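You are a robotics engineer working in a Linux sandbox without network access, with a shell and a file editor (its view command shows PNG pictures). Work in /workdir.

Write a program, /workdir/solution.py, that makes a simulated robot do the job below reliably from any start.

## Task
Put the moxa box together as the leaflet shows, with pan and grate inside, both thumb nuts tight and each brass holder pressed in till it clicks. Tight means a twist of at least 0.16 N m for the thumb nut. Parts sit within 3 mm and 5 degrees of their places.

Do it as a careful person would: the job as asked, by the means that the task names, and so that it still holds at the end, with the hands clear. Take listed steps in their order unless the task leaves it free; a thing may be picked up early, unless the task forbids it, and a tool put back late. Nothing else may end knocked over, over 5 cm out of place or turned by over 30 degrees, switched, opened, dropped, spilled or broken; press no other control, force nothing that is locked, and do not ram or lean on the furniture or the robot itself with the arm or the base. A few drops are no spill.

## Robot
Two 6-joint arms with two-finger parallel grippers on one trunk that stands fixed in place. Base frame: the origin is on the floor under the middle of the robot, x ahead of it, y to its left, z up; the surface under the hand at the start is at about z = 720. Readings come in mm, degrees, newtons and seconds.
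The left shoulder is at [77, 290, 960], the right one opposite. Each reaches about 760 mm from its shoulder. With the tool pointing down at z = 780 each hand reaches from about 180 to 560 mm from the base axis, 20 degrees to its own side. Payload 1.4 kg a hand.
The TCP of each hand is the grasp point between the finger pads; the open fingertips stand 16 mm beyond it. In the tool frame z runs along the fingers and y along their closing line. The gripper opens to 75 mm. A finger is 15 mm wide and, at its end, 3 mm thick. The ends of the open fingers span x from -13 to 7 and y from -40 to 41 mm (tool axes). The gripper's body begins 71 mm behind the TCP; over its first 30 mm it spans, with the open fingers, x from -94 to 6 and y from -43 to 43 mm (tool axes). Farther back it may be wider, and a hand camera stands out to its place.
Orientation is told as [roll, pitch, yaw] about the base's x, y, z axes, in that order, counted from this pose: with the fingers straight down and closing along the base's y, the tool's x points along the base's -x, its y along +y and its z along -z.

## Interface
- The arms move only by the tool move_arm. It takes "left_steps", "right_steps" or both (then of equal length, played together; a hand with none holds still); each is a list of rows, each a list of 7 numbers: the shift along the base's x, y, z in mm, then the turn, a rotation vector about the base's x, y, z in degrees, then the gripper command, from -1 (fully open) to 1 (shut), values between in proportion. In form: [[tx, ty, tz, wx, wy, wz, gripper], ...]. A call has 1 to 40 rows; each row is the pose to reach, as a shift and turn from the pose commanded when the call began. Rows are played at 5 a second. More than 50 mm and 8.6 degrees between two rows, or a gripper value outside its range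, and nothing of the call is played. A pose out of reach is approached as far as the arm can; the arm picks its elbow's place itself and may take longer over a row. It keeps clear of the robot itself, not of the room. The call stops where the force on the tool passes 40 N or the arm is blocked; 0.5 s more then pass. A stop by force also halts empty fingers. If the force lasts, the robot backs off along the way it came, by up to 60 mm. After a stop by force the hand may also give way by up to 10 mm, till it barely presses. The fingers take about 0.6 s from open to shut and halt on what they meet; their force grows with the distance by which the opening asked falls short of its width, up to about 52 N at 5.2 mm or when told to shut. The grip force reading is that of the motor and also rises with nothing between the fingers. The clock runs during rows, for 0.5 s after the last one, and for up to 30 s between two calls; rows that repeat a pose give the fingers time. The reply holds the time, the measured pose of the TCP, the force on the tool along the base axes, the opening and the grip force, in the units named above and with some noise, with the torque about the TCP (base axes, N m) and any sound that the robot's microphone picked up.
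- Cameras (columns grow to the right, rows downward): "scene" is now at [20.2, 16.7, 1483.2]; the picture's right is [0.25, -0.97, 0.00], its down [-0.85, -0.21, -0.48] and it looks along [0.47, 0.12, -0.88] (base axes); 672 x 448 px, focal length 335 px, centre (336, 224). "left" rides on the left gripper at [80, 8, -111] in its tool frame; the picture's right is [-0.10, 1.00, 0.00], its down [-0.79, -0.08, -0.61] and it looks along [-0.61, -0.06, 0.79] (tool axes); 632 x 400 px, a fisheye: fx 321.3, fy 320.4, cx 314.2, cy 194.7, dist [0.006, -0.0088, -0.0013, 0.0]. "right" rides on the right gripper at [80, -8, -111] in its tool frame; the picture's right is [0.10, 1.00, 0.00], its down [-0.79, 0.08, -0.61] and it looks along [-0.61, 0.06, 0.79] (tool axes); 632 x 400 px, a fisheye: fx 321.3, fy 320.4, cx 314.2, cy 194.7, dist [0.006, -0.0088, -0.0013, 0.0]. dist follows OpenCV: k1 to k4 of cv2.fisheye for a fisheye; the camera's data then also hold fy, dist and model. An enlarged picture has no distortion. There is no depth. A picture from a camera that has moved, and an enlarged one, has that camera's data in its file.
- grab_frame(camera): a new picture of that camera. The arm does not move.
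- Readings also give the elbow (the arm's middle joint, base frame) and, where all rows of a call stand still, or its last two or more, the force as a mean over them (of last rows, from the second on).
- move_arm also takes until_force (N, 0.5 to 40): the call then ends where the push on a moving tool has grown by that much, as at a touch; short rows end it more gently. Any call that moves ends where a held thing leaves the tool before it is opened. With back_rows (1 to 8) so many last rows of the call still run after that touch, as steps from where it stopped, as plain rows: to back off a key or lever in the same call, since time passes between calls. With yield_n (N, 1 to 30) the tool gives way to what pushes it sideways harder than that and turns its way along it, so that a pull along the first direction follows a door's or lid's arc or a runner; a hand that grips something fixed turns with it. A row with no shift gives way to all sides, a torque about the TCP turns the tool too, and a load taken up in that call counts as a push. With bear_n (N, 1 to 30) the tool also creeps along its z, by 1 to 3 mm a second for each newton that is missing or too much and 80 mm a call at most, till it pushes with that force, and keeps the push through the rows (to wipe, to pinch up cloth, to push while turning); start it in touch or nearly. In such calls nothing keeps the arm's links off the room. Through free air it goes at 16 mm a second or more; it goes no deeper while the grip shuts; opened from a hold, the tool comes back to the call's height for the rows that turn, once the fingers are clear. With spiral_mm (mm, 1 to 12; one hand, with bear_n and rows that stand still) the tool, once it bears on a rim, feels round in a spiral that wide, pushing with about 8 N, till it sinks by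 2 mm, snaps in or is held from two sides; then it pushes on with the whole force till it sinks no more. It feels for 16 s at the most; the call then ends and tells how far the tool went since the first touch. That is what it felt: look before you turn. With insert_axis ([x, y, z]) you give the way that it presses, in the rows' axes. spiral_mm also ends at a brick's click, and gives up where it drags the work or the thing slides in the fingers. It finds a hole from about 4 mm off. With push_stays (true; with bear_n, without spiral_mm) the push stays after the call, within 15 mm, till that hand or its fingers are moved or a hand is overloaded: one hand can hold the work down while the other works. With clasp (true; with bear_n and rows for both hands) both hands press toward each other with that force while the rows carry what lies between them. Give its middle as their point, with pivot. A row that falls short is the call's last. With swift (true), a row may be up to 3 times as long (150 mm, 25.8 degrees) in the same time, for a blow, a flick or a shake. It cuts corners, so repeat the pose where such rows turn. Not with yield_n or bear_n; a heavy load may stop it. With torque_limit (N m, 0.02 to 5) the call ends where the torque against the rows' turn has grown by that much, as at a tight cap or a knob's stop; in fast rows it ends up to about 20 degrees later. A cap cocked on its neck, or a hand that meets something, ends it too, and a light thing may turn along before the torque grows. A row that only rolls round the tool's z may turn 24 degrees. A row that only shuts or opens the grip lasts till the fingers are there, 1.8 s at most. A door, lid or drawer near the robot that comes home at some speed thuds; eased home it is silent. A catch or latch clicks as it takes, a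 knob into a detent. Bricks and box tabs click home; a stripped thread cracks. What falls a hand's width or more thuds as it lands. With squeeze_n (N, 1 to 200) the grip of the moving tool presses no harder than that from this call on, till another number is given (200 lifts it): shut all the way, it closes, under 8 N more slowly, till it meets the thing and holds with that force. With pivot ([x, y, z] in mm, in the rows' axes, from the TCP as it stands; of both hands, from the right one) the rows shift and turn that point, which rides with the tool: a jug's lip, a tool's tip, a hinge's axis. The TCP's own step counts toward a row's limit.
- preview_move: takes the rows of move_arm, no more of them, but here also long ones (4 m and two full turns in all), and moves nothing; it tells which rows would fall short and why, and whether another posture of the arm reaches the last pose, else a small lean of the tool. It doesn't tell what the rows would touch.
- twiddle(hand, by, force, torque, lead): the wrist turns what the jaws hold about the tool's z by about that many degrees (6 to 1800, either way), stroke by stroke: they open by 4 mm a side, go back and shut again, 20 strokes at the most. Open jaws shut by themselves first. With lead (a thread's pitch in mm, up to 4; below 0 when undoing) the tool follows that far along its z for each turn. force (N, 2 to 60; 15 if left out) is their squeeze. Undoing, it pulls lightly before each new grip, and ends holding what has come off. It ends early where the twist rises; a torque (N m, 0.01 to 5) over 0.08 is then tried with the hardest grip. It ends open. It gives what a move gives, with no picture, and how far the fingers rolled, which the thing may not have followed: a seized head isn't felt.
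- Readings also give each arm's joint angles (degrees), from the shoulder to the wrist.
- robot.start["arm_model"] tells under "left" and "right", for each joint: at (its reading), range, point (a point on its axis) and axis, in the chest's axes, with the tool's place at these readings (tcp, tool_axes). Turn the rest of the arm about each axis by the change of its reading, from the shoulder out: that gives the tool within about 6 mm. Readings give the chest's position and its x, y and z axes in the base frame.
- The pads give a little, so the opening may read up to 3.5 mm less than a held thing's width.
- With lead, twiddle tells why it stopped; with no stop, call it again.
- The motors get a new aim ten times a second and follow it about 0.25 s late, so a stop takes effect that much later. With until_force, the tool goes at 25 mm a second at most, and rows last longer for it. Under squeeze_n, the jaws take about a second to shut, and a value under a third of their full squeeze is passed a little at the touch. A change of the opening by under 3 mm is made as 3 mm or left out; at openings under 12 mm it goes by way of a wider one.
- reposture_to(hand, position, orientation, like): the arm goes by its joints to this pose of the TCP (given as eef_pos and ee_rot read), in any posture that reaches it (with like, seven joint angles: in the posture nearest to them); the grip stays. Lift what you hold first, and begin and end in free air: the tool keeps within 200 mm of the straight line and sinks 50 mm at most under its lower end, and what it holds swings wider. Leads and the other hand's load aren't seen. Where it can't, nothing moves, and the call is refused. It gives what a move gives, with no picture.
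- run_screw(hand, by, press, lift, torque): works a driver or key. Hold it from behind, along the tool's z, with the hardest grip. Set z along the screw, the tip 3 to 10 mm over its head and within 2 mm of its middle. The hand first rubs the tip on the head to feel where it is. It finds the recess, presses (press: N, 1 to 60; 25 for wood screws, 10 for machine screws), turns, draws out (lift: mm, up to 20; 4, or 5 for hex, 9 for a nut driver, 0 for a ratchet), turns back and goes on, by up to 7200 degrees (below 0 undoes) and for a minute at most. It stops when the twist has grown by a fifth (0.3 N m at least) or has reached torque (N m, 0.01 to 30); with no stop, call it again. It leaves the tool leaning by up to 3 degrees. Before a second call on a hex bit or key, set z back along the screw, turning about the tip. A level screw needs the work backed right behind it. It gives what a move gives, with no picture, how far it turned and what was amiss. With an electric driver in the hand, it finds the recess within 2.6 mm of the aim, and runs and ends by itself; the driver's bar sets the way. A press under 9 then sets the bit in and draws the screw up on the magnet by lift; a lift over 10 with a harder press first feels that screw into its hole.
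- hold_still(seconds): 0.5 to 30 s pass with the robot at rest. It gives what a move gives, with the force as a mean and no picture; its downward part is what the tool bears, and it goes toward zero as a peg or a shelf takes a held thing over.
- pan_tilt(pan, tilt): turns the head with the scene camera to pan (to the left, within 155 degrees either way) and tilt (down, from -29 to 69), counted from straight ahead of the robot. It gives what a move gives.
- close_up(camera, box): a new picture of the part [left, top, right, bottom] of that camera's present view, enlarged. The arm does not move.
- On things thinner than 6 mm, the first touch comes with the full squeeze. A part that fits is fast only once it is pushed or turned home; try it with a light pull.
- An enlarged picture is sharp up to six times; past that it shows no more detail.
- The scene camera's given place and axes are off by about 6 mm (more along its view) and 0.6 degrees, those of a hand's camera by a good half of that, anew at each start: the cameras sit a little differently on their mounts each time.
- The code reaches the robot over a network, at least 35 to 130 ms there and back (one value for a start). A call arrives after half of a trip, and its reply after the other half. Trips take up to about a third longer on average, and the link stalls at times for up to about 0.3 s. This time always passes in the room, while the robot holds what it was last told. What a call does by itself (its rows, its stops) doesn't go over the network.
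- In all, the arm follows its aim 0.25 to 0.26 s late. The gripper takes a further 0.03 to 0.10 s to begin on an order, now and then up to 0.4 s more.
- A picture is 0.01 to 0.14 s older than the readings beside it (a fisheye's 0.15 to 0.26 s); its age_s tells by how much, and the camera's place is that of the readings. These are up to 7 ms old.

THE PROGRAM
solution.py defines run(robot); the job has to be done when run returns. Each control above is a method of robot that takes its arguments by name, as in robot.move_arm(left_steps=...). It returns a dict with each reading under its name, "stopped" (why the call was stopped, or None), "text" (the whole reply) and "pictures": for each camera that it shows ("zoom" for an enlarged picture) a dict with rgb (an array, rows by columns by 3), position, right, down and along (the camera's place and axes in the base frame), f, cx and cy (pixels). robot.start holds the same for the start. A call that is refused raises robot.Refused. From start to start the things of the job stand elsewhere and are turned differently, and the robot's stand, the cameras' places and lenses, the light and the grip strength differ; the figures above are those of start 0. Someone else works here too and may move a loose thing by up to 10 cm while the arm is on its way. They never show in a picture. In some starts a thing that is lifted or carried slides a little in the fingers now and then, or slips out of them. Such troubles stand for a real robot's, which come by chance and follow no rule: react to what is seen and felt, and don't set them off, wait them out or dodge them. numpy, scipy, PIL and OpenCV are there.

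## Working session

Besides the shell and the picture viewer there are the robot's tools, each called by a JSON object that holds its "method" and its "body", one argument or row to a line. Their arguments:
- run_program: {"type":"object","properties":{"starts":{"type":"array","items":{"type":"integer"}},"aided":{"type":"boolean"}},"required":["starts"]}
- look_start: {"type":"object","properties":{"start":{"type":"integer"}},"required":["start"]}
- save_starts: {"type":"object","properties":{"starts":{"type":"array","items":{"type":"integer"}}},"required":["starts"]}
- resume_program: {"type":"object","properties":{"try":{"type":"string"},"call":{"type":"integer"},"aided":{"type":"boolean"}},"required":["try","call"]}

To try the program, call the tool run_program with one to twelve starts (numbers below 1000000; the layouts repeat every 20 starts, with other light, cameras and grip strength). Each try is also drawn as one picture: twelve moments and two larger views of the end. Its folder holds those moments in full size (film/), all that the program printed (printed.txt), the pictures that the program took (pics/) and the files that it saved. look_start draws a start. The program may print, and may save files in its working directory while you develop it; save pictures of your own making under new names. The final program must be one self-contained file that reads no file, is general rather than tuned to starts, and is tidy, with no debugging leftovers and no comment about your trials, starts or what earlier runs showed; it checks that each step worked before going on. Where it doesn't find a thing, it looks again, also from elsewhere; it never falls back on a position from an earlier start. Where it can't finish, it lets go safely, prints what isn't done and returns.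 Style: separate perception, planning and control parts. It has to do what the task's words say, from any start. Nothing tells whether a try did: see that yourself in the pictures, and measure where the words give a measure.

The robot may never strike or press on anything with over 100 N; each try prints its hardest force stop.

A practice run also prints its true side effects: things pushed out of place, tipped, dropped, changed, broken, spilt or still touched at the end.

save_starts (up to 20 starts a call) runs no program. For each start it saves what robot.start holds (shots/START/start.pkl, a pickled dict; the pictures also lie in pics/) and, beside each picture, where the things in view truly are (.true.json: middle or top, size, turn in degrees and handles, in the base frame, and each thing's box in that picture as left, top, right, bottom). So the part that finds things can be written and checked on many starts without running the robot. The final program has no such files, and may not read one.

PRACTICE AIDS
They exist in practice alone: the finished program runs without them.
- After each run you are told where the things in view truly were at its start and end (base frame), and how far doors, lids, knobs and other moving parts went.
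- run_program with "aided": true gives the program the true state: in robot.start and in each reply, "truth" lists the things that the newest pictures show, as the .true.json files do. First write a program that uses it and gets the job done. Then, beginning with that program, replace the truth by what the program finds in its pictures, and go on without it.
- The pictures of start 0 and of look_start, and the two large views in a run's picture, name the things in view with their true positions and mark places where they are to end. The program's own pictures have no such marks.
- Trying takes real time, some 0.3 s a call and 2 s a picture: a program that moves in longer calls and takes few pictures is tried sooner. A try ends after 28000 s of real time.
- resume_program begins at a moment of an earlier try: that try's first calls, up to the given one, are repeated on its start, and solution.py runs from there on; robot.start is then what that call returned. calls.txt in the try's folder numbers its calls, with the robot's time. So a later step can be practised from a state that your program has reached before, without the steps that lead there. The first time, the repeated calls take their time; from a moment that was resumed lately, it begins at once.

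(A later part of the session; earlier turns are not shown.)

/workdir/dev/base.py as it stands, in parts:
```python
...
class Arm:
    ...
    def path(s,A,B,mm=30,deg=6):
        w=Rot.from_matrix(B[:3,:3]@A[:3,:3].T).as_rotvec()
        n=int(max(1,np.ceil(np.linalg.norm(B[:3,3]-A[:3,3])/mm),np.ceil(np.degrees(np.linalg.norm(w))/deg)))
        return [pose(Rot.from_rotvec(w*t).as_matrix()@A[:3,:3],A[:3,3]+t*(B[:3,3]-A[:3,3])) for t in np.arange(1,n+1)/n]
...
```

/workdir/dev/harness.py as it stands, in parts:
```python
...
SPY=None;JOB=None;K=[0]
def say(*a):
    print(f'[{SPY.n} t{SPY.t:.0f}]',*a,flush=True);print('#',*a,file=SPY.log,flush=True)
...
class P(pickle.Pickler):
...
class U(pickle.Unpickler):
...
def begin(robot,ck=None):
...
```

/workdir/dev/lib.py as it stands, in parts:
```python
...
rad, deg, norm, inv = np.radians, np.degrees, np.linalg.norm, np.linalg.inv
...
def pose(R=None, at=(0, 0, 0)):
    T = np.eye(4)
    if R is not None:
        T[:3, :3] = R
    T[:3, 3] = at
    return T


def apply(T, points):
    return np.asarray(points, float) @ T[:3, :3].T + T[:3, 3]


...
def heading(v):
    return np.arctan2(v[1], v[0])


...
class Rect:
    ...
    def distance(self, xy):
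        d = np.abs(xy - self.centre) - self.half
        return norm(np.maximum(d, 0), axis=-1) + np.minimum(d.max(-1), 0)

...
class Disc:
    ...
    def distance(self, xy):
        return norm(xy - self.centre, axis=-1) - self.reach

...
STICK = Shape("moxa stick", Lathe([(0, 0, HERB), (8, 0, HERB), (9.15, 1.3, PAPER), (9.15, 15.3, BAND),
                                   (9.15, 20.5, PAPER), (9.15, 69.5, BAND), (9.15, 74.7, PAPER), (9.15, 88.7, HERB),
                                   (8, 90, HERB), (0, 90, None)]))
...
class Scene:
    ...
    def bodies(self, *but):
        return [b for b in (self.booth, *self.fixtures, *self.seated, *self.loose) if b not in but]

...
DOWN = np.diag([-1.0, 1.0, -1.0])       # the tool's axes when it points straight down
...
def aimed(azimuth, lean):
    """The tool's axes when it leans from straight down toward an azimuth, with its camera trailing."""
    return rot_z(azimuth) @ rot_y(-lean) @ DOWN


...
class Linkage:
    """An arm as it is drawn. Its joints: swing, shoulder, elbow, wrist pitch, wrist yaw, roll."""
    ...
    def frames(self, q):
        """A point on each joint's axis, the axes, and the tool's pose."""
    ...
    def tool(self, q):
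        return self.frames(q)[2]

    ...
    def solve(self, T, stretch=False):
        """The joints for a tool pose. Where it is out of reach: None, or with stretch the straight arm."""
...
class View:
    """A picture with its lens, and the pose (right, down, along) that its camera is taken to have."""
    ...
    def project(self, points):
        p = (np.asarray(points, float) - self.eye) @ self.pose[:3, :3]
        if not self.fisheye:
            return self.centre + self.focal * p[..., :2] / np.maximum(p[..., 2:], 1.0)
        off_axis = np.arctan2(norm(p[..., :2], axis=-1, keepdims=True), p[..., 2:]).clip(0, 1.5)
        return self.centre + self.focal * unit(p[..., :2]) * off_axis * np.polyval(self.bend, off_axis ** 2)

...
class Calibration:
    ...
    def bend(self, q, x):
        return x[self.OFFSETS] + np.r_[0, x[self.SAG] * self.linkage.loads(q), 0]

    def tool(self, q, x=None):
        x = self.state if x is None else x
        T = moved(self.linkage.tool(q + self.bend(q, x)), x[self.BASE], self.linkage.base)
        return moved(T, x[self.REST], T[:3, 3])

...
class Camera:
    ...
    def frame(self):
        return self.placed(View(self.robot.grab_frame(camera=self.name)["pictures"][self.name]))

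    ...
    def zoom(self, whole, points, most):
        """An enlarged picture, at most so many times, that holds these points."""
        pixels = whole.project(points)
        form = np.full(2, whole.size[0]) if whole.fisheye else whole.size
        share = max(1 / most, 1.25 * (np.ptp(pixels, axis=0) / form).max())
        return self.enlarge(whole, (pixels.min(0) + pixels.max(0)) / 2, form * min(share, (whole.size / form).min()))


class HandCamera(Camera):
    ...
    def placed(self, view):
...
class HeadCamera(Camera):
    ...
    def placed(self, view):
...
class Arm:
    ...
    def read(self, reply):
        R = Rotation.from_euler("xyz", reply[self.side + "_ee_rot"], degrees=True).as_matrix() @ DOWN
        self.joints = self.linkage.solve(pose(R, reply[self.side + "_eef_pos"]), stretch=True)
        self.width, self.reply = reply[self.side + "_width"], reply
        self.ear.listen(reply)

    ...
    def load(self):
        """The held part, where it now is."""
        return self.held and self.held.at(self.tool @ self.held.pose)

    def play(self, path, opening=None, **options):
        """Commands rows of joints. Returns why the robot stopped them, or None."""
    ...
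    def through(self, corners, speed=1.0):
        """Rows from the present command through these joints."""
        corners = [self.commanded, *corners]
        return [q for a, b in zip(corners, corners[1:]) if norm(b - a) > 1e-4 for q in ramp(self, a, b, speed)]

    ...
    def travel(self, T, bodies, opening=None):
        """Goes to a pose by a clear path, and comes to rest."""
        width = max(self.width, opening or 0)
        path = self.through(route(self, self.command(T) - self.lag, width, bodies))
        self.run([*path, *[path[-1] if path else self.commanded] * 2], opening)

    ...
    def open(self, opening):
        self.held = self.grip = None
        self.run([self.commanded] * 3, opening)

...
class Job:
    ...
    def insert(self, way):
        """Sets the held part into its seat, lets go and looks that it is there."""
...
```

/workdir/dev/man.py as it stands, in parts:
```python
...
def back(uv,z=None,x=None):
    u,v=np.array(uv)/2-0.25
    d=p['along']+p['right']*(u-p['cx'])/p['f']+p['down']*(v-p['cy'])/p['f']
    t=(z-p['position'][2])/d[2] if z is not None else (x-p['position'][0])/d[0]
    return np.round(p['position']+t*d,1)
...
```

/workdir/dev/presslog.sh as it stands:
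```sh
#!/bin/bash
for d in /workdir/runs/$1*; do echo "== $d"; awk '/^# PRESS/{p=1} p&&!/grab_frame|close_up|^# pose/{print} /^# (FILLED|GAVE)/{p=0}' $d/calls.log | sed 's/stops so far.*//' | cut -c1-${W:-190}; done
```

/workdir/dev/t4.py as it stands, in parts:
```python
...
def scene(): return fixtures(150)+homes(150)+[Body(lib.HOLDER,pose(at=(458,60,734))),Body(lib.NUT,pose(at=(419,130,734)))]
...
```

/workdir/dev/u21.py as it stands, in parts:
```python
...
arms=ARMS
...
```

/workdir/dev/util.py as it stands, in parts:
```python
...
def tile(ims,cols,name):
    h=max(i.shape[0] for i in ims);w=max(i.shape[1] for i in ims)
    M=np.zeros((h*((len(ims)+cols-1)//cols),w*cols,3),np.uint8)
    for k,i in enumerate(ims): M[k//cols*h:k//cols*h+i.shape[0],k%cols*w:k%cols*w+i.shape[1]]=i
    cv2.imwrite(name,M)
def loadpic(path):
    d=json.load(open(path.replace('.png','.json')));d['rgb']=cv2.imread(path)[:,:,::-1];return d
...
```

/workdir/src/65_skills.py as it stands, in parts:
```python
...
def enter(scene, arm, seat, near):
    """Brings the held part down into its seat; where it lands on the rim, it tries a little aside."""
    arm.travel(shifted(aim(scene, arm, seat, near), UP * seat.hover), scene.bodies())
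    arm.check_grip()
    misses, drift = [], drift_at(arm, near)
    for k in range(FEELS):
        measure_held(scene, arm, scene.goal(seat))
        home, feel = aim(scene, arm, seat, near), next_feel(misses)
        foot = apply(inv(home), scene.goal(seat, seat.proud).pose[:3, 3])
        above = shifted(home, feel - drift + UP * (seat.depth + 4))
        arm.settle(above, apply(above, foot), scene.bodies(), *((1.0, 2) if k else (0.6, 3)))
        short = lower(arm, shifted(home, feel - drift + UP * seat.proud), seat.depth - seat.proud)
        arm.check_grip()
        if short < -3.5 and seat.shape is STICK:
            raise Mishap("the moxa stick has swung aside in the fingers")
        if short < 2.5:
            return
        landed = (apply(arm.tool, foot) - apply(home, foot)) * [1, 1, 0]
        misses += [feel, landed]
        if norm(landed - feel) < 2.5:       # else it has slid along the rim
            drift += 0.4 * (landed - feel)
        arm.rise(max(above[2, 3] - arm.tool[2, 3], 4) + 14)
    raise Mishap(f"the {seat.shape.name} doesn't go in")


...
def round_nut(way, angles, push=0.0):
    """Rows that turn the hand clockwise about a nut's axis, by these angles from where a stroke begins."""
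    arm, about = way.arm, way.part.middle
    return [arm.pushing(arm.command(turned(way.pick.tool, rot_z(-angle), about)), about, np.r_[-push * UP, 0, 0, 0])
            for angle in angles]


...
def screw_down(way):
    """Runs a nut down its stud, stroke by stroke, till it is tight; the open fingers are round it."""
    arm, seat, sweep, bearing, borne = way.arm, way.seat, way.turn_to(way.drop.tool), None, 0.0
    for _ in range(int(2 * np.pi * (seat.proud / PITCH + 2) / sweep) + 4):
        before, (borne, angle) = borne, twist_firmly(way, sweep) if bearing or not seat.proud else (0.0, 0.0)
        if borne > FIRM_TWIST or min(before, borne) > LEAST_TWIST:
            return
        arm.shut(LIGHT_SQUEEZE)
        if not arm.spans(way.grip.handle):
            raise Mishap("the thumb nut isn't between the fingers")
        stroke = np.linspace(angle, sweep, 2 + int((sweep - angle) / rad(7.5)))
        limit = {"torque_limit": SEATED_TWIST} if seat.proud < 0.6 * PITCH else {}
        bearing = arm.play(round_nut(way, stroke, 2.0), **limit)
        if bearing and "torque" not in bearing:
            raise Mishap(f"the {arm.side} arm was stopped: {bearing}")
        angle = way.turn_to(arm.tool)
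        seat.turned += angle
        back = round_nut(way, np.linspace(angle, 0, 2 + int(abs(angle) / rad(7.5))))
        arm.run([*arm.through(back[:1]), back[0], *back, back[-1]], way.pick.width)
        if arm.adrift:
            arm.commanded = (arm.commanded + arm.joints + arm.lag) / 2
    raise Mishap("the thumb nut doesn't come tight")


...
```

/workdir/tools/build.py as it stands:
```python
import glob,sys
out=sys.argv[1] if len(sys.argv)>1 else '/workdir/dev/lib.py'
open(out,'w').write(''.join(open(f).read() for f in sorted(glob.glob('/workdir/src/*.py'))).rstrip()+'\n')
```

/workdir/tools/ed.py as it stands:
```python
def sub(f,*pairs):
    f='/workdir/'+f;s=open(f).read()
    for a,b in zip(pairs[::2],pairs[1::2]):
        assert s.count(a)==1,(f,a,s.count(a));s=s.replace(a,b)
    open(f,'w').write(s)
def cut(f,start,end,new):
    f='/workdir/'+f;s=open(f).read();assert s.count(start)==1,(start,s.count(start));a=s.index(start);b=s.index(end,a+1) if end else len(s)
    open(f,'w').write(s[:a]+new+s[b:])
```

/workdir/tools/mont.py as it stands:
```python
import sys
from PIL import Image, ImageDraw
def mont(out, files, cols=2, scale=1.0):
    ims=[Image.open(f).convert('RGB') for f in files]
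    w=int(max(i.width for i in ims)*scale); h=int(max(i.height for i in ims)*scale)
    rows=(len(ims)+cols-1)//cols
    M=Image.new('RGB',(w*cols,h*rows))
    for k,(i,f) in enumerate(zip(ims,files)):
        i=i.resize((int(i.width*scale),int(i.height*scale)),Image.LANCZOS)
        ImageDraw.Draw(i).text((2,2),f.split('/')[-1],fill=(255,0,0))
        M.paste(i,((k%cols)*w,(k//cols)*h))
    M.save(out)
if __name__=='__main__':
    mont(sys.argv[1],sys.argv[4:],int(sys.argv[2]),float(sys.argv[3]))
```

```bash
cd /workdir && cat src/25_robot.py; grep "^129 t" runs/044_start302/calls.log; sed -n 129,132p runs/044_start302/calls.txt | cut -c1-300; grep -h "force on the tool passed" runs/0[234]*/calls.log | grep -v "^#" | cut -c1-170
```

```text
# ======================================================================================
# The robot's own shape
# ======================================================================================

DOWN = np.diag([-1.0, 1.0, -1.0])       # the tool's axes when it points straight down
OPEN = 75.0

# A finger's outline as its camera sees it: x, distance from the pad, z (tool axes).
FINGER_OUTLINE = np.array([(7, 20, -43), (7, 7.8, -14), (7, 3, 13), (6.2, 2.4, 16), (5.2, 0.3, 16), (-4.4, 0, 14),
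                           (-10.4, 0, 8), (-16.6, 0, 1), (-24.6, 0.5, -8), (-40.7, 1.6, -26)])
# A finger's sections: z, the x of its back, its thickness.
FINGER_SECTIONS = [(16, -4, 3), (12, -7, 3.5), (8, -11, 4), (3, -15, 5), (-3, -20, 6), (-10, -27, 7), (-18, -34, 10),
                   (-27, -43, 14), (-37, -58, 18), (-48, -88, 23), (-60, -88, 24), (-71, -88, 24)]


def aimed(azimuth, lean):
    """The tool's axes when it leans from straight down toward an azimuth, with its camera trailing."""
    return rot_z(azimuth) @ rot_y(-lean) @ DOWN


def finger(points, width, side):
    return (np.asarray(points, float) + [0, width / 2, 0]) * [1, side, 1]


@functools.cache
def hand_balls(width):
    """Balls that cover the hand, with a margin that grows toward the wrist: centres (tool axes) and radii."""
    rings = []
    for z, back, thickness in FINGER_SECTIONS:
        xy = Rect(7 - back, thickness, (7 + back) / 2, thickness / 2).rim(3.0 + 0.15 * (16 - z))[0]
        xy = np.vstack([xy, [(x, y) for x in (7, back) for y in (0, thickness)]])
        rings += [(finger(raised(xy, z), width, side), np.full(len(xy), 0.06 * (16 - z))) for side in (-1, 1)]
    body = [(x, y, -86, 19) for x in range(-80, -7, 18) for y in (-32, -11, 11, 32)]
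    camera = [(80, 0, -111, 24), *[(x, 0, -111, 9) for x in range(10, 70, 10)]]
    wrist = [(-44, 0, z, 46) for z in (-120, -145, -170)]
    rest = np.array(body + camera + wrist, float)
    return stacked([*rings, (rest[:, :3], rest[:, 3])])


class Linkage:
    """An arm as it is drawn. Its joints: swing, shoulder, elbow, wrist pitch, wrist yaw, roll."""
    LOW, HIGH = rad([[-148, -88, 2, -72, -88, -118], [148, 118, 165, 88, 88, 118]])
    STIFFNESS = np.array([80, 70, 80, 9, 10, 10]) * 1e3        # N mm to the radian
    OFFSET, UPPER, FORE, WRIST, HAND = 20.0, 264.0, np.array([245.0, 0, 60]), 74.0, np.array([44, 0, 166.3])
    LOWER, KINK = norm(FORE), np.arctan2(FORE[2], FORE[0])
    FLANGE = rot_y(np.pi / 2)
    DECK = Prism(Rect(344, 900), 0, 851, BLACK)

    def __init__(self, side):
        self.outward = 1 if side == "left" else -1
        self.base = np.array([60.0, 300 * self.outward, 960])
        self.foot = Prism(Disc(125, *self.base[:2]), 0, 1020, BLACK)
        self.neighbour = None
        self.keep_off((230, -350 * self.outward))

    def keep_off(self, place):
        """Notes over which place the other hand waits."""
        self.neighbour = Prism(Disc(200, *place[:2]), 1010, 1400, BLACK)

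    def frames(self, q):
        """A point on each joint's axis, the axes, and the tool's pose."""
        swing = rot_z(q[0])
        shoulder = self.base + swing[:, 0] * self.OFFSET
        elbow = shoulder + swing @ rot_y(q[1])[:, 2] * self.UPPER
        wrist = elbow + swing @ rot_y(q[1] + q[2] - np.pi / 2) @ self.FORE
        pitch = swing @ rot_y(q[1] + q[2] + q[3] - np.pi / 2)
        knuckle = wrist + pitch[:, 0] * self.WRIST
        R = pitch @ rot_z(q[4]) @ rot_x(q[5]) @ self.FLANGE
        return (np.array([self.base, shoulder, elbow, wrist, knuckle, knuckle]),
                np.array([UP, swing[:, 1], swing[:, 1], swing[:, 1], pitch[:, 2], R[:, 2]]),
                pose(R, knuckle + R @ self.HAND))

    def tool(self, q):
        return self.frames(q)[2]

    def jacobian(self, q, point):
        """The step about a point on the tool that each joint makes."""
        points, axes, _ = self.frames(q)
        return np.r_[np.cross(axes, point - points).T, axes.T]

    def loads(self, q):
        """Roughly, the torque of the arm's own weight on the shoulder, elbow and wrist joints, in N m."""
        points, axes, T = self.frames(q)
        ends = np.vstack([points[1:], T[:3, 3]])
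        middles, weights = (ends[1:] + ends[:-1]) / 2, np.array([13, 10, 4, 4, 8]) * 1e-3
        moments = np.array([weights[j:] @ (middles[j:] - points[j + 1]) for j in range(4)])
        return moments[:, 0] * axes[1:5, 1] - moments[:, 1] * axes[1:5, 0]

    def solve(self, T, stretch=False):
        """The joints for a tool pose. Where it is out of reach: None, or with stretch the straight arm."""
        R = T[:3, :3]
        p = T[:3, 3] - R @ self.HAND - self.base
        swing = heading(p)
        z = R[:, 2] @ rot_z(swing)
        pitch, yaw = np.arctan2(-z[2], z[0]), np.arcsin(np.clip(z[1], -1, 1))
        rolled = (rot_z(swing) @ rot_y(pitch) @ rot_z(yaw)).T @ R @ self.FLANGE.T
        out, up = np.hypot(p[0], p[1]) - self.OFFSET - self.WRIST * np.cos(pitch), p[2] + self.WRIST * np.sin(pitch)
        cosine = (out ** 2 + up ** 2 - self.UPPER ** 2 - self.LOWER ** 2) / (2 * self.UPPER * self.LOWER)
        if abs(cosine) > 1 and not stretch:
            return None
        bend = np.arccos(np.clip(cosine, -1, 1))
        shoulder = np.arctan2(out, up) - np.arctan2(np.sin(bend), self.UPPER / self.LOWER + np.cos(bend))
        elbow = bend + self.KINK
        return np.array([swing, shoulder, elbow, wrap(pitch - shoulder - elbow + np.pi / 2), yaw,
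                         np.arctan2(rolled[2, 1], rolled[1, 1])])

    def room(self, q):
        """How far the hand is from what the robot keeps it out of: its deck, the arm's foot, the other hand."""
        centres, radii = hand_balls(OPEN)
        points = apply(self.tool(q), centres[-34:])
        return min((solid.distance(points) - radii[-34:]).min() for solid in (self.DECK, self.foot, self.neighbour))

    def within_stops(self, q):
        return q.clip(self.LOW + rad(0.3), self.HIGH - rad(0.3))

    def slack(self, q):
        """How far the joints are from the nearest stop, or the elbow from being nearly straight."""
        if q is None:
            return -np.pi
        return min((q - self.LOW).min(), (self.HIGH - q).min(), q[2] - self.KINK - rad(14))
129 t188.3 left 24 {} [563.3, 127.8, 819.5] [-4.1, -43.4, -84.7] F [0.2, -1.0, 0.1] M [0.02, 0.02, 0.0] w 36.3 0.1 stopped in row 5 (left hand): the force on the tool passed its limit at 40 N (the readings are from after the stop); the commanded pose is now the measured one stops so far: 1, the hardest at 40 N stopped in row 5 (left hand): the force on the tool passed its limit at 40 N (the readings are from after the stop); the commanded pose is now the measured one
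129 188.3 s move_arm
130 189.6 s move_arm
131 192.4 s move_arm
132 197.2 s move_arm
145 t204.7 right 20 {'bear_n': 30, 'insert_axis': [0, 0, -1]} [604.5, 117.5, 828.4] [4.4, -59.8, 41.7] F [-1.7, -1.9, 3.0] M [0.13, -0.09, 0.01] w 27.7 50.9 stopped in ro
1217 t1821.6 left 23 {} [607.3, 155.6, 883.9] [103.1, -55.7, -71.6] F [0.7, 0.4, 0.2] M [-0.05, -0.01, 0.01] w 17.1 11.3 stopped in row 8 (left hand): the force on the to
381 t834.4 left 14 {} [597.6, 114.4, 815.4] [-0.5, -30.8, -11.9] F [0.6, -0.7, 1.5] M [0.0, -0.04, 0.02] w 1.6 0.1 stopped in row 8 (left hand): the force on the tool pas
129 t188.3 left 24 {} [563.3, 127.8, 819.5] [-4.1, -43.4, -84.7] F [0.2, -1.0, 0.1] M [0.02, 0.02, 0.0] w 36.3 0.1 stopped in row 5 (left hand): the force on the tool pas
```

```bash
cd /workdir && ls runs/044_start302/*.pkl; cat > solution.py <<'EOF'
import sys; sys.path.insert(0,'/workdir/dev'); import harness as H
from harness import *
import glob
def run(robot):
    job,_=H.begin(robot,'044_start302/'+os.path.basename(glob.glob('/workdir/runs/044_start302/ck_*_2.pkl')[0]))
    L,R=job.arms;L.read(robot.start);L.commanded=L.joints;L.opening=0.
    say('left tool',L.tool[:3,3],job.scene.box.pose[:3,3])
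    T=pose(aimed(rad(50),rad(62)),(430,60,830))
    R.travel(T,job.scene.bodies(),75)
    w=R.camera.frame();R.camera.zoom(w,np.array([job.scene.box.middle+[0,s*110,60] for s in(-1,1)]),3)
    w=job.head.frame();job.head.zoom(w,job.scene.box.skin,4)
    def mv(rows):
        r=H.SPY.move_arm(left_steps=rows);say(r['left_eef_pos'],r['left_ee_rot'],r['left_contact_force'],r['left_width'],r['stopped'])
    mv([[0,0,0,0,0,0,0.03]]*4)
    w=R.camera.frame();R.camera.zoom(w,np.array([job.scene.box.middle+[0,s*110,60] for s in(-1,1)]),3)
    print('-'*900)
EOF
```

```text
runs/044_start302/ck_205_3.pkl
runs/044_start302/ck_231_3.pkl
runs/044_start302/ck_435_4.pkl
runs/044_start302/ck_449_4.pkl
runs/044_start302/ck_80_2.pkl
```

{"method": "resume_program", "body": {
  "try": "044_start302",
  "call": 128,
  "aided": true
}}

```text
start 302: the program ran to its end; ended at 194 s after 8 calls; force stops 0; side effects: moxa lid is still touched; picture: runs/045_start302/film.png
truly, at the start (base frame, mm): ash pan middle [388.0, 390.0, 743.0], turned -90.0 degrees; ember grate middle [393.0, 550.0, 743.0], turned -90.0 degrees; moxa box lid middle [543.0, 450.0, 752.0], turned -90.0 degrees; moxa stick middle [478.0, -5.0, 779.0], turned -90.0 degrees; moxa stick middle [478.0, -68.0, 779.0], turned -90.0 degrees; moxa stick middle [478.0, -131.0, 779.0], turned -90.0 degrees; moxa stick middle [478.0, -194.0, 779.0], turned -90.0 degrees; thumb nut middle [365.0, 227.0, 743.0], turned 37.0 degrees; thumb nut middle [314.0, 210.0, 734.0], turned 30.0 degrees; brass holder middle [333.0, 46.0, 750.0], turned 117.0 degrees; brass holder middle [473.0, 39.0, 750.0], turned -29.0 degrees; brass holder middle [308.0, 128.0, 736.0], turned 8.0 degrees; brass holder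 middle [301.0, -229.0, 736.0], turned -21.0 degrees; moxa box work board middle [488.0, 200.0, 736.0], turned -90.0 degrees; moxa box middle [568.0, 200.0, 775.0], turned -90.0 degrees
truly, at the end (base frame, mm): ash pan middle [388.0, 390.0, 743.0], turned -90.0 degrees; ember grate middle [393.0, 550.0, 743.0], turned -90.0 degrees; moxa box lid middle [568.0, 200.0, 812.0], turned -90.0 degrees; moxa stick middle [478.0, -5.0, 779.0], turned -90.0 degrees; moxa stick middle [478.0, -68.0, 779.0], turned -90.0 degrees; moxa stick middle [478.0, -131.0, 779.0], turned -90.0 degrees; moxa stick middle [478.0, -194.0, 779.0], turned -90.0 degrees; thumb nut middle [568.0, 121.0, 819.0], turned -123.0 degrees; thumb nut middle [314.0, 210.0, 734.0], turned 30.0 degrees; brass holder middle [333.0, 46.0, 750.0], turned 117.0 degrees; brass holder middle [473.0, 39.0, 750.0], turned -29.0 degrees; brass holder middle [308.0, 128.0, 736.0], turned 8.0 degrees; brass holder middle [301.0, -229.0, 736.0], turned -21.0 degrees; moxa box middle [568.0, 200.0, 775.0], turned -90.0 degrees; moxa box work board middle [488.0, 200.0, 736.0], turned -90.0 degrees; moxa box leaflet middle [897.0, 156.0, 853.0], turned -90.0 degrees
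[80 t187] left tool [558.41 118.73 824.69] [557.81 190.85 734.  ]
[86 t194] [563.0, 128.9, 818.9] [-4.1, -42.9, -84.8] [-1.5, 0.2, 1.5] 36.3 None
------------------------------------------------------------------------------------------------------------------------------------------------------------------------------------------------------------------------------------------------------------------------------------------------------------------------------------------------------------------------------------------------------------------------------------------------------------------------------------------------------------------------------------------------------------------------------------------------------------------------------------------------------------------------------------------------------------------------------------------------------------------------------------------------------------------------------------------------------------------------------------------------------------------------------------
```

```bash
cd /workdir && ls runs/045_start302/pics | tail -12; python3 tools/mont.py v/x2.png 2 1 $(ls runs/045_start302/pics/*zoom.png | tail -3)
```

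```text
156_right.json
156_right.png
157_zoom.json
157_zoom.png
158_scene.json
158_scene.png
159_zoom.json
159_zoom.png
161_right.json
161_right.png
162_zoom.json
162_zoom.png
```

View /workdir/v/x2.png

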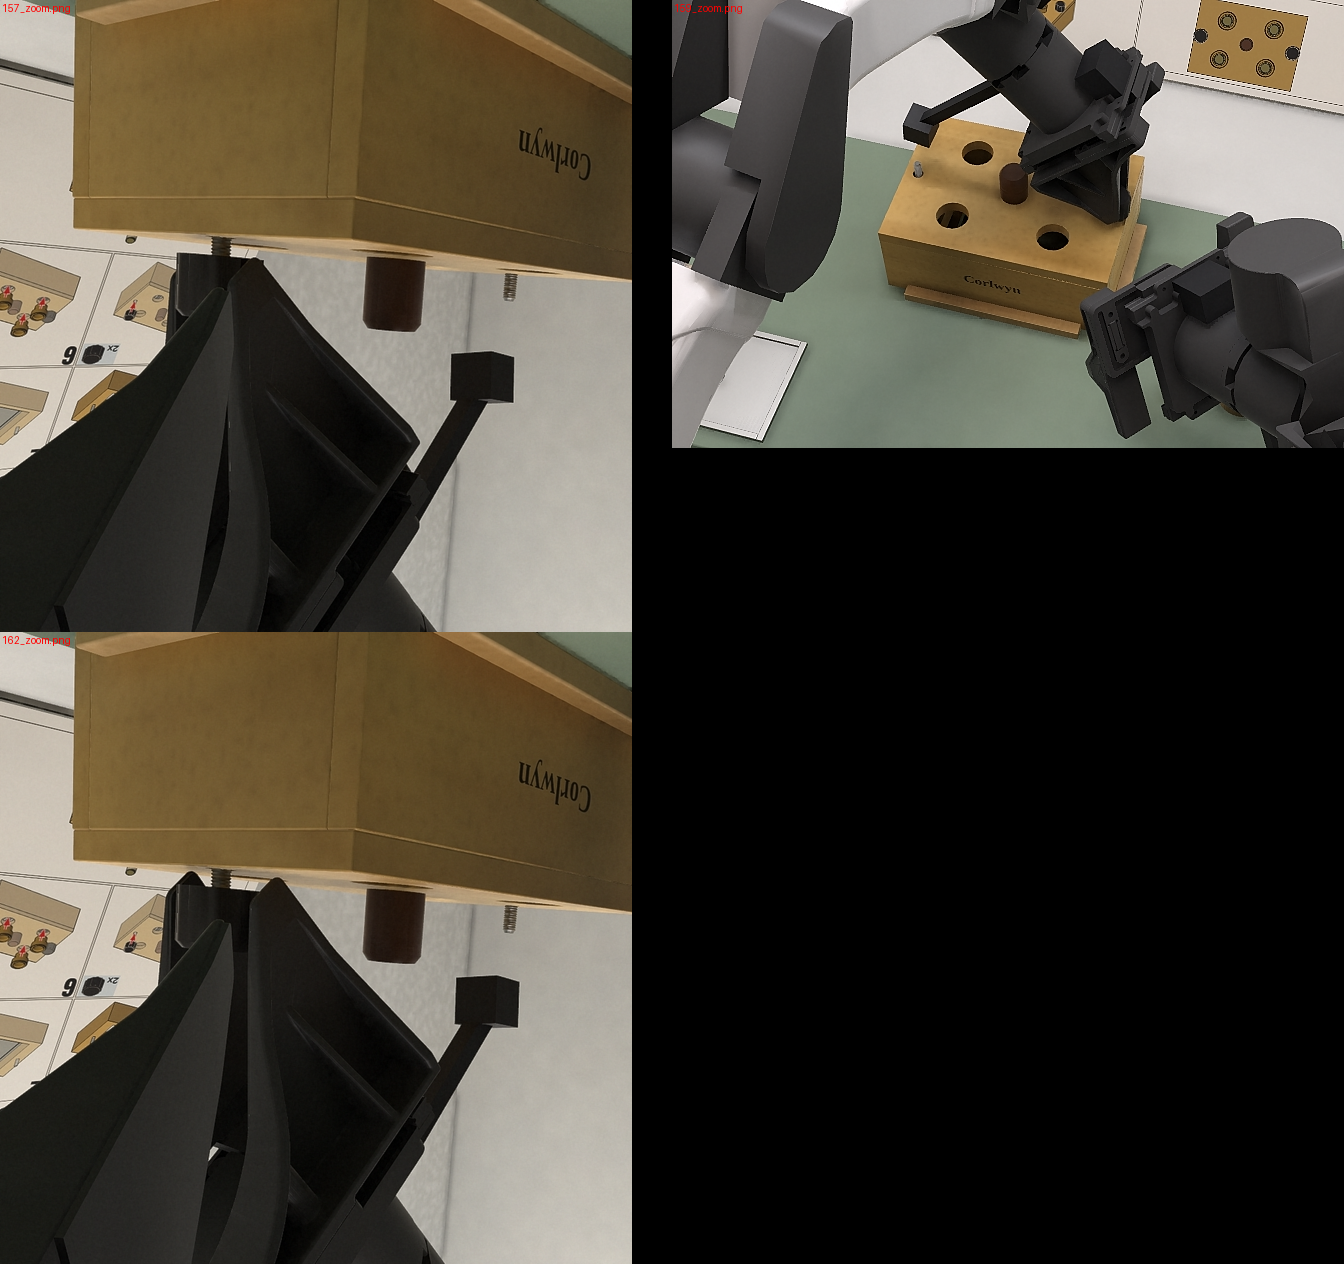

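```bash
cd /workdir && python3 - <<'EOF'
import sys; sys.path.insert(0,'tools')
from ed import *
sub('src/65_skills.py','''        bearing = arm.play(round_nut(way, stroke, 2.0), **limit)
''','''        bearing = arm.play(round_nut(way, stroke, 2.0) + round_nut(way, [sweep] * 2), **limit)
''','''        arm.run([*arm.through(back[:1]), back[0], *back, back[-1]], way.pick.width)
''','''        arm.run([back[0], back[0], *back, back[-1]], way.pick.width)
''','if short < -3.5 and seat.shape is STICK:','if short < -4.5 and seat.shape is STICK:')
EOF
python3 tools/build.py
grep -h "lower short" runs/03[78]*/printed.txt | wc -l; for d in runs/03[78]*; do awk '/PLAN/{s=($0~/stick/||$0~/tick/)} s&&/lower short/{printf "%s ",$5}' $d/printed.txt; done; echo; grep -n -B12 -A6 "blocked" runs/038_start301/calls.log | grep -vE "grab_frame|close_up|# pose" | sed 's/  */ /g' | cut -c1-330 | head -30
```

```text
385
-2.1 -1.6 -1.1 -0.8 -1.9 -1.4 -1.2 0.1 -0.8 -1.3 -1.1 -1.2 -0.2 -1.3 -0.5 -1.4 -0.4 -0.9 -1.0 -1.8 -2.4 -1.6 22.0 0.8 -1.8 -1.2 1.4 -0.7 -0.9 -1.0 -1.4 -0.3 -1.2 -1.2 -1.2 -1.5 0.0 -1.2 -1.4 -0.8 -1.0 -1.2 -1.3 -0.9 -0.4 -1.0 -1.7 -0.1 -0.8 -3.6 10.8 -1.1 -1.5 -1.5 -0.8 -1.2 -1.2 -0.7 -0.4 -1.6 -1.3 -1.4 -1.8 -1.0 -0.5 -0.8 -1.3 -0.6 -1.6 -1.2 -0.8 
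624-# seated brass holder OK m0.74 n119 moved [0.6 2.6 1.1] [ 0.1 0.4 -0. ] err[1.9 0.7 1.1] tilt 0.4/0 yaw -89.9/-95.0
625-463 t1065.1 left 20 {} [215.1, 477.3, 1031.6] [-0.1, -10.4, 20.5] F [0.5, -0.2, 0.8] M [-0.03, -0.04, 0.02] w 0.0 39.6 
626-# FILLED brass holder
627-# CHECKPOINT 6
633-# survey 6 []
634-# PLAN r holder [ 343. -305.] t81 g0.5 pick az-107 ln-26 c0.3+0.3 -> seat az44 ln55 c0.6+1.0 bend41
635:469 t1073.8 right 23 {} [338.0, -323.2, 947.0] [1.0, 23.4, -101.8] F [0.2, 1.1, 0.5] M [0.02, 0.02, 0.0] w 42.9 0.1 stopped in row 18 (right hand): the arm was blocked; the commanded pose is now the measured one the right forearm leant on something, up to 17 N stops so far: 1 stopped in row 18 (right hand): the arm was block
636:# MISHAP the right arm was stopped: stopped in row 18 (right hand): the arm was blocked; the commanded pose is now the measured one
637-470 t1075.0 right 3 {} [338.1, -323.2, 947.0] [1.0, 23.4, -101.8] F [-0.2, 0.1, 0.0] M [-0.03, 0.02, 0.0] w 42.9 0.0 stops so far: 1
638-471 t1077.8 right 11 {} [337.5, -321.8, 996.8] [0.0, 23.7, -102.1] F [-0.8, 1.4, 0.5] M [0.01, -0.05, 0.01] w 42.9 0.0 the right forearm leant on something, up to 6 N stops so far: 1
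639-472 t1082.0 right 18 {} [233.9, -355.1, 1030.5] [-1.4, -9.3, -7.9] F [-0.2, -0.9, 1.1] M [-0.01, 0.01, -0.01] w 42.9 0.1 stops so far: 1
640-473 reposture_to {'hand': 'right', 'position': [232.4397519336296, -353.22857529433435, 1031.9360658569112], 'orientation': [-1.9062916456378884, -9.298291669831233, -7.3001591574122155], 'like': [-15.6, -17.3, 0.0, 106.7, 81.2, 90.1, -7.6]}
```

```bash
cd /workdir && grep -H "leant" runs/*/calls.log | sed 's/runs\///; s/\/calls.log//; s/ F \[.*the \(left\|right\) \([a-z ]*\) leant/ \1 \2 leant/; s/stops so far.*//' | cut -c1-170; cd dev; python3 -c "
from util import *
L=Linkage('right')
for p,r in (([338.0, -323.2, 947.0],[1.0, 23.4, -101.8]),([337.5, -321.8, 996.8],[0.0, 23.7, -102.1])):
    R=Rotation.from_euler('xyz',r,degrees=True).as_matrix()@DOWN;q=L.solve(pose(R,p));print(deg(q));P,A,T=L.frames(q);print(P,apply(T,(80,-8,-111)))
"
```

```text
038_start301:469 t1073.8 right 23 {} [338.0, -323.2, 947.0] [1.0, 23.4, -101.8] right forearm leant on something, up to 17 N 
038_start301:471 t1077.8 right 11 {} [337.5, -321.8, 996.8] [0.0, 23.7, -102.1] right forearm leant on something, up to 6 N 
[-26.58   5.85 113.27  66.14  22.86  74.37]
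[[  60.   -300.    960.  ]
 [  77.89 -308.95  960.  ]
 [ 101.93 -320.98 1222.63]
 [ 319.46 -429.81 1155.81]
 [ 313.4  -426.77 1082.12]
 [ 313.4  -426.77 1082.12]] [ 334.29 -292.39 1080.5 ]
[-26.39   4.59 103.31  78.29  22.92  74.45]
[[  60.   -300.    960.  ]
 [  77.92 -308.89  960.  ]
 [  96.82 -318.27 1223.16]
 [ 322.18 -430.1  1204.96]
 [ 315.04 -426.55 1131.39]
 [ 315.04 -426.55 1131.39]] [ 335.68 -292.12 1130.59]
```

View /workdir/runs/038_start301/film.png

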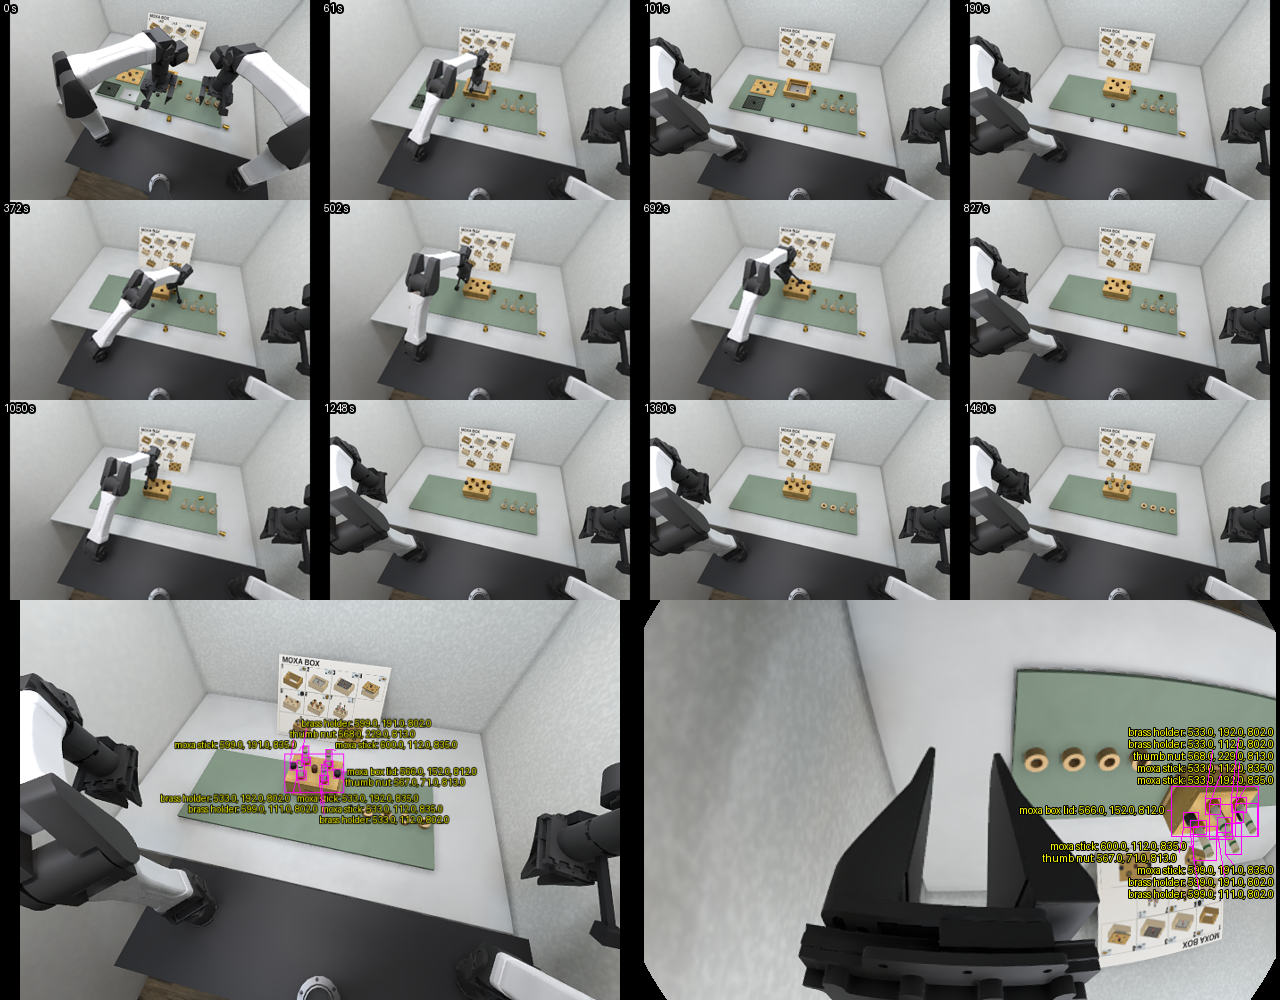

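```bash
cd /workdir && cat src/10_geometry.py | sed -n 1,345p | grep -nE "^(def|class)|    def " | tr -s ' ' | tr '\n' ';' | cut -c1-3500; grep -n "class Prism" -A32 src/10_geometry.py | head -50
```

```text
10:def unit(v):;14:def rot_x(a):;19:def rot_y(a):;24:def rot_z(a):;29:def rot_of(vector):;33:def rot_vector(R):;37:def rot_between(a, b):;43:def angle_between(a, b):;47:def wrap(angle, period=2 * np.pi):;51:def pose(R=None, at=(0, 0, 0)):;59:def apply(T, points):;63:def shifted(T, by):;67:def turned(T, R, about):;72:def moved(T, step, about):;77:def step_between(A, B, about):;83:def heading(v):;87:def spread(length, spacing, least=1):;93:def line(a, b, spacing):;99:def stacked(groups):;104:class Rect:;107: def __init__(self, size_x, size_y, x=0.0, y=0.0):;112: def distance(self, xy):;116: def normal(self, xy):;120: def span(self, origin, rays):;126: def uprights(self, eye):;130: def rim(self, spacing):;136:class Disc:;139: def __init__(self, diameter, x=0.0, y=0.0):;143: def distance(self, xy):;146: def normal(self, xy):;149: def span(self, origin, rays):;156: def uprights(self, eye):;163: def rim(self, spacing):;168:def raised(xy, z):;172:def slab_distance(side, z, low, high):;179:class Prism:;188: def distance(self, points):;194: def hit(self, origin, rays):;213: def edges(self, eye, spacing):;222: def skin(self, spacing):;227:class Lathe:;231: def __init__(self, profile, x=0.0, y=0.0):;242: def distance(self, points):;247: def hit(self, origin, rays):;262: def edges(self, eye, spacing):;272: def skin(self, spacing):;277:class Shape:;280: def __init__(self, name, *solids):;291:class Body:;297: def middle(self):;301: def axis(self):;305: def tilt(self):;309: def skin(self):;313: def flipped(self):;317: def at(self, T):;320: def distance(self, points):;325:def cast(bodies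, eye, rays, favoured=0):;
179:class Prism:
180-    """An outline drawn up from low to high, with holes right through it."""
181-    outline: object
182-    low: float
183-    high: float
184-    finish: tuple
185-    holes: tuple = ()
186-    sharp: bool = True          # whether its edges are exact enough to measure by
187-
188-    def distance(self, points):
189-        side = self.outline.distance(points[..., :2])
190-        for hole in self.holes:
191-            side = np.maximum(side, -hole.distance(points[..., :2]))
192-        return slab_distance(side, points[..., 2], self.low, self.high)
193-
194-    def hit(self, origin, rays):
195-        """How far each ray goes till it meets the solid, and the normal and finish there."""
196-        a, b = (self.low - origin[2]) / rays[:, 2], (self.high - origin[2]) / rays[:, 2]
197-        enter, leave = self.outline.span(origin[:2], rays[:, :2])
198-        near, far = np.maximum(np.minimum(a, b), enter), np.minimum(np.maximum(a, b), leave)
199-        met = np.flatnonzero((near < far) & (near > 0))
200-        depth, normals = np.full(len(rays), np.inf), np.zeros((len(rays), 3))
201-        if len(met):
202-            rays, near, far, side = rays[met], near[met], far[met], near[met] == enter[met]
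203-            facing = np.outer(-np.sign(rays[:, 2]) * ~side, UP)
204-            facing[side, :2] = self.outline.normal(origin[:2] + near[side, None] * rays[side, :2])
205-            for hole in self.holes:
206-                enter, leave = hole.span(origin[:2], rays[:, :2])
207-                inside = (enter <= near) & (near <= leave)
208-                near = np.where(inside, leave, near)
209-                facing[inside] = raised(-hole.normal(origin[:2] + near[inside, None] * rays[inside, :2]), 0)
210-            depth[met], normals[met] = np.where(near < far, near, np.inf), facing
211-        return depth, normals, np.broadcast_to(self.finish, (len(depth), 4))
```

```bash
cd /workdir && cat > dev/x3.py <<'EOF'
import glob,sys
from util import *
import harness as H
ims=[]
for r in ('038_start301','038_start302','038_start317','037_start34'):
    d='/workdir/runs/'+r
    job,_,_=H.U(open(glob.glob(d+'/ck_*_12.pkl')[0],'rb')).load();sc=job.scene
    f=max(glob.glob(d+'/pics/*scene.png'),key=lambda s:int(s.split('/')[-1].split('_')[0]))
    v=job.head.placed(View(loadpic(f)));im=v.rgb.astype(np.uint8)[:,:,::-1].copy()
    for y in(-640,640):
        for z in(0,400):
            for p in v.project(apply(sc.pose,[(x,y,z) for x in range(-300,441,20)])): cv2.circle(im,tuple(np.rint(p).astype(int)),1,(0,0,255) if z==0 else (255,0,0),-1)
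        for p in v.project(apply(sc.pose,[(440,y,z) for z in range(0,600,20)])): cv2.circle(im,tuple(np.rint(p).astype(int)),1,(0,160,0),-1)
    ims.append(im)
tile(ims,2,'/workdir/v/x3.png')
EOF
cd dev && python3 x3.py
```

```text
(no output)
```

View /workdir/v/x3.png

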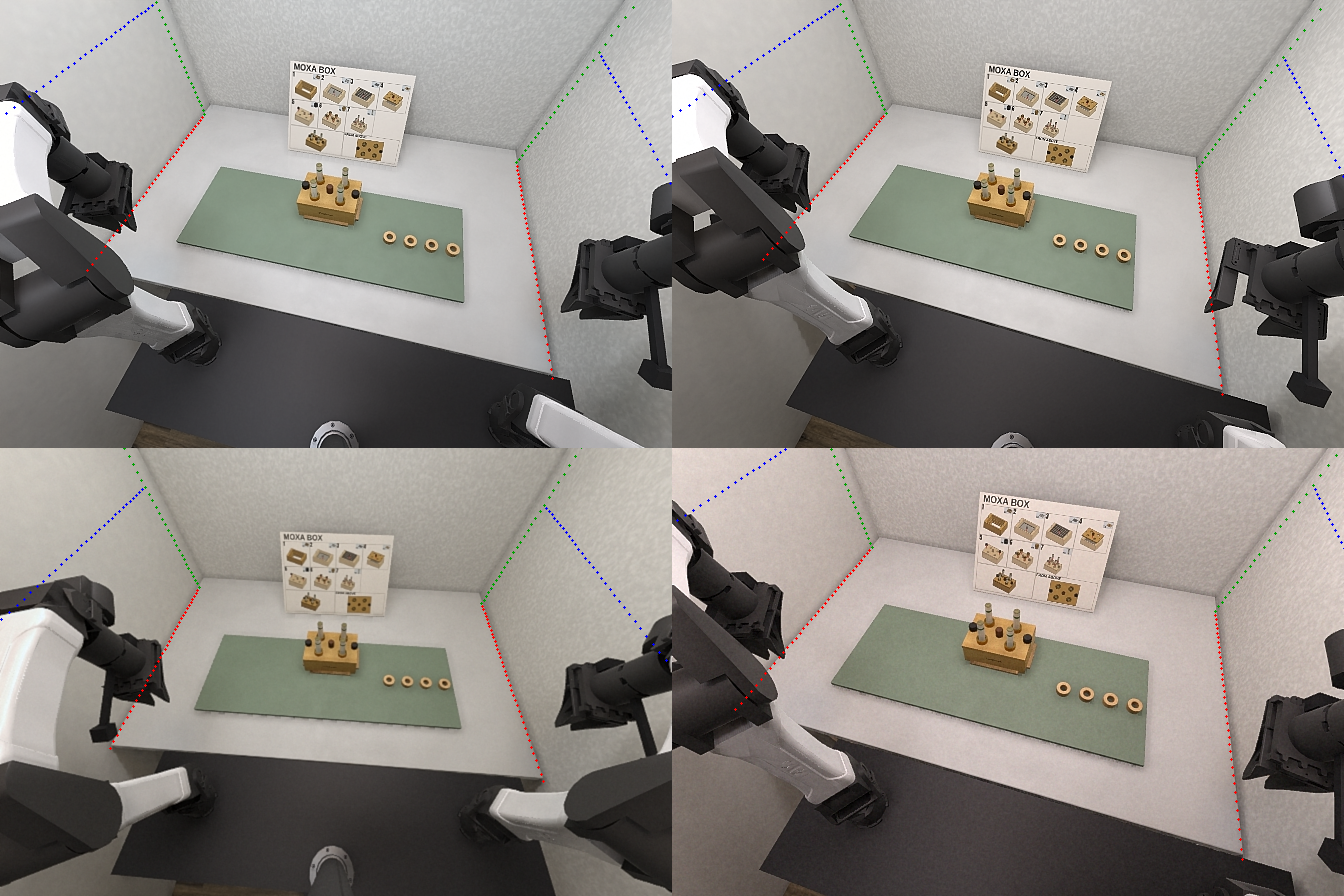

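```bash
cd /workdir/dev && python3 -c "
from util import *
import harness as H,glob
job,_,_=H.U(open(glob.glob('/workdir/runs/038_start301/ck_*_12.pkl')[0],'rb')).load();sc=job.scene;a=job.arms[1];L=a.linkage;m=a.model
print(sc.pose[:3,3],deg(heading(sc.pose[:,0])),deg(m.state[:6]),m.state[10:13])
for p,r in (([338.0, -323.2, 947.0],[1.0, 23.4, -101.8]),([337.5, -321.8, 996.8],[0.0, 23.7, -102.1])):
    R=Rotation.from_euler('xyz',r,degrees=True).as_matrix()@DOWN;q=L.solve(pose(R,p));P=L.frames(q+m.bend(q,m.state))[0];P=apply(inv(m.unbase),P);print(apply(inv(sc.pose),P)[2:5], sc.booth.distance(P[2:5]),sc.booth.distance(L.frames(q)[0][2:5]))
"; cat u14.py; cat u21.py
```

```text
[496.17 151.75 720.  ] -0.9737319946288719 [-1.74 -0.9   1.89  0.13  2.32  1.02] [ 5.56  6.59 -3.39]
[[-388.06 -473.14  500.14]
 [-171.7  -584.38  433.52]
 [-177.43 -580.67  359.83]] [166.86  55.62  59.33] [160.64  55.52  58.45]
[[-393.17 -470.36  500.53]
 [-169.24 -585.07  482.62]
 [-176.01 -580.86  409.05]] [169.64  54.93  59.14] [163.26  55.28  58.7 ]
from fake import *
class PArm:
    def __init__(s,side): s.side=side;s.linkage=Linkage(side);s.model=Calibration(s.linkage,np.eye(4));s.held=None;s.setbacks=[]
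ARMS=[PArm('left'),PArm('right')]
def KEEP(y0):
    for a,o in zip(ARMS,ARMS[::-1]): o.linkage.keep_off(parking(y0,a.side)[:3,3])
SH={'pan':PAN,'grate':GRATE,'lid':LID,'nut':NUT,'holder':HOLDER,'stick':STICK}
def truth_scene(n,rng):
    th={}
    for c in ('scene','left','right'):
        for t in json.load(open(f'shots/{n}/pics/000_{c}.true.json'))['things']: th[(t['name'],*t['centre'])]=t
    th=list(th.values());y0=[t for t in th if 'board' in t['name']][0]['centre'][1];sc=Scene(pose(at=(488,y0,720)))
    KEEP(y0)
    for t in th:
        s=SH.get(t['name'].split()[-1])
        if not s: continue
        R=rot_z(rad(t['yaw']+90)) if s in PLATES else rot_z(np.pi if s is NUT else rng.uniform(0,6.28))@rot_y(rad(t['tilt']))
        b=Body(s,pose(R,np.array(t['centre'])-R@s.middle));sc.loose[b if s is STICK else rested(sc,b)]=1.
    return sc
def show(w):
    f=lambda T:f"az{deg(heading(-T[:3,0]+T[:3,2]*T[2,0]*0)):.0f} ln{deg(angle_between(T[:3,2],-UP))*np.sign(-T[2,0]):.0f}"
    return f"{w.arm.side[0]} {w.part.shape.name[-6:]} {w.part.middle[:2].round()} t{deg(w.part.tilt):.0f} g{w.grip.cost:.1f} pick {f(w.pick.tool)} c{w.pick.cost:.1f}+{w.pick.crowding:.1f} -> {'seat' if w.seat else 'board'} {f(w.drop.tool)} c{w.drop.cost:.1f}+{w.drop.crowding:.1f} bend{deg(w.arm.model.rough_joints(w.drop.tool)[2]-Linkage.KINK):.0f}"
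if __name__=='__main__':
  arms=ARMS
  for n in sys.argv[1:]:
    sc=truth_scene(n,np.random.default_rng(int(n)));print('start',n,sc.pose[1,3],len(sc.loose))
    for seat in sc.seats:
        for k in range(5):
            t=time.time();w=next_transfer(sc,arms,seat)
            if not w: print('  NONE',seat.shape.name);break
            print(f'  {time.time()-t:.1f}s',show(w));sc.loose.pop(w.part)
            if w.seat is seat: break
            b=w.part.at(w.drop.tool@w.grip.hold)
            if not w.seat and b.shape.round:
                R=rot_z(heading(b.axis))@rot_y(0 if b.tilt<.6 else rad(81) if b.tilt<2.2 else np.pi);b=rested(sc,b.at(pose(R,b.middle-R@b.shape.middle)))
            sc.loose[b]=1.
        seat.part=sc.goal(seat)
from u14 import *
import multiprocessing as mp
arms=ARMS
def lying(sc,shape,tilt,rng,lo,hi):
    while True:
        R=rot_z(rng.uniform(0,6.28))@rot_y(rad(tilt));at=np.r_[rng.uniform(lo,hi)+[0,sc.pose[1,3]],760]
        b=rested(sc,Body(shape,pose(R,at-R@shape.middle)))
        if sc.has_room(b) and b.skin[:,2].min()<736 and min(o.distance(b.skin).min() for o in sc.fixtures)>-1: return b
def chain(sc,seat,b):
    sc.loose[b]=1.;log=[]
    for k in range(5):
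        w=next_transfer(sc,arms,seat)
        if not w: return False,log
        log.append(show(w));sc.loose.pop(w.part)
        if w.seat is seat: return True,log
        b=w.part.at(w.drop.tool@w.grip.hold)
        if not w.seat and b.shape.round:
            R=rot_z(heading(b.axis))@rot_y(0 if b.tilt<.6 else rad(81 if b.shape is HOLDER else 90) if b.tilt<2.2 else np.pi);b=rested(sc,b.at(pose(R,b.middle-R@b.shape.middle)))
        sc.loose[b]=1.
    return False,log
def one(a):
    name,tilt,seed=a;shape=SH[name];rng=np.random.default_rng(seed)
    y0=rng.choice([50,150,150,150,200]);sc=Scene(pose(at=(488,y0,720)));KEEP(y0)
    idx={'nut':rng.integers(3,5),'holder':rng.integers(5,9),'stick':rng.integers(9,13)}[name]
    for s in sc.seats[:idx]: s.fast=True;s.part=sc.goal(s)
    b=lying(sc,shape,tilt,rng,*(((380,-450),(660,60)) if shape is STICK else ((260,-350),(660,200))))
    t=time.time();ok,log=chain(sc,sc.seats[idx],b)
    return ok,len(log),f"{name} y0 {y0} seat {idx} at {b.middle.round()} rel y {b.middle[1]-y0:.0f} yaw {deg(heading(b.axis)):.0f} {time.time()-t:.0f}s",log
if __name__=='__main__':
    name,tilt,n=sys.argv[1],float(sys.argv[2]),int(sys.argv[3])
    with mp.Pool() as p: res=p.map(one,[(name,tilt,s) for s in range(n)],1)
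    for ok,k,txt,log in res:
        if not ok: print('NO',k,txt);[print('      ',l) for l in log[:2]]
    print(name,tilt,'ok',sum(r[0] for r in res),'of',n,'steps',np.bincount([r[1] for r in res if r[0]]))
```

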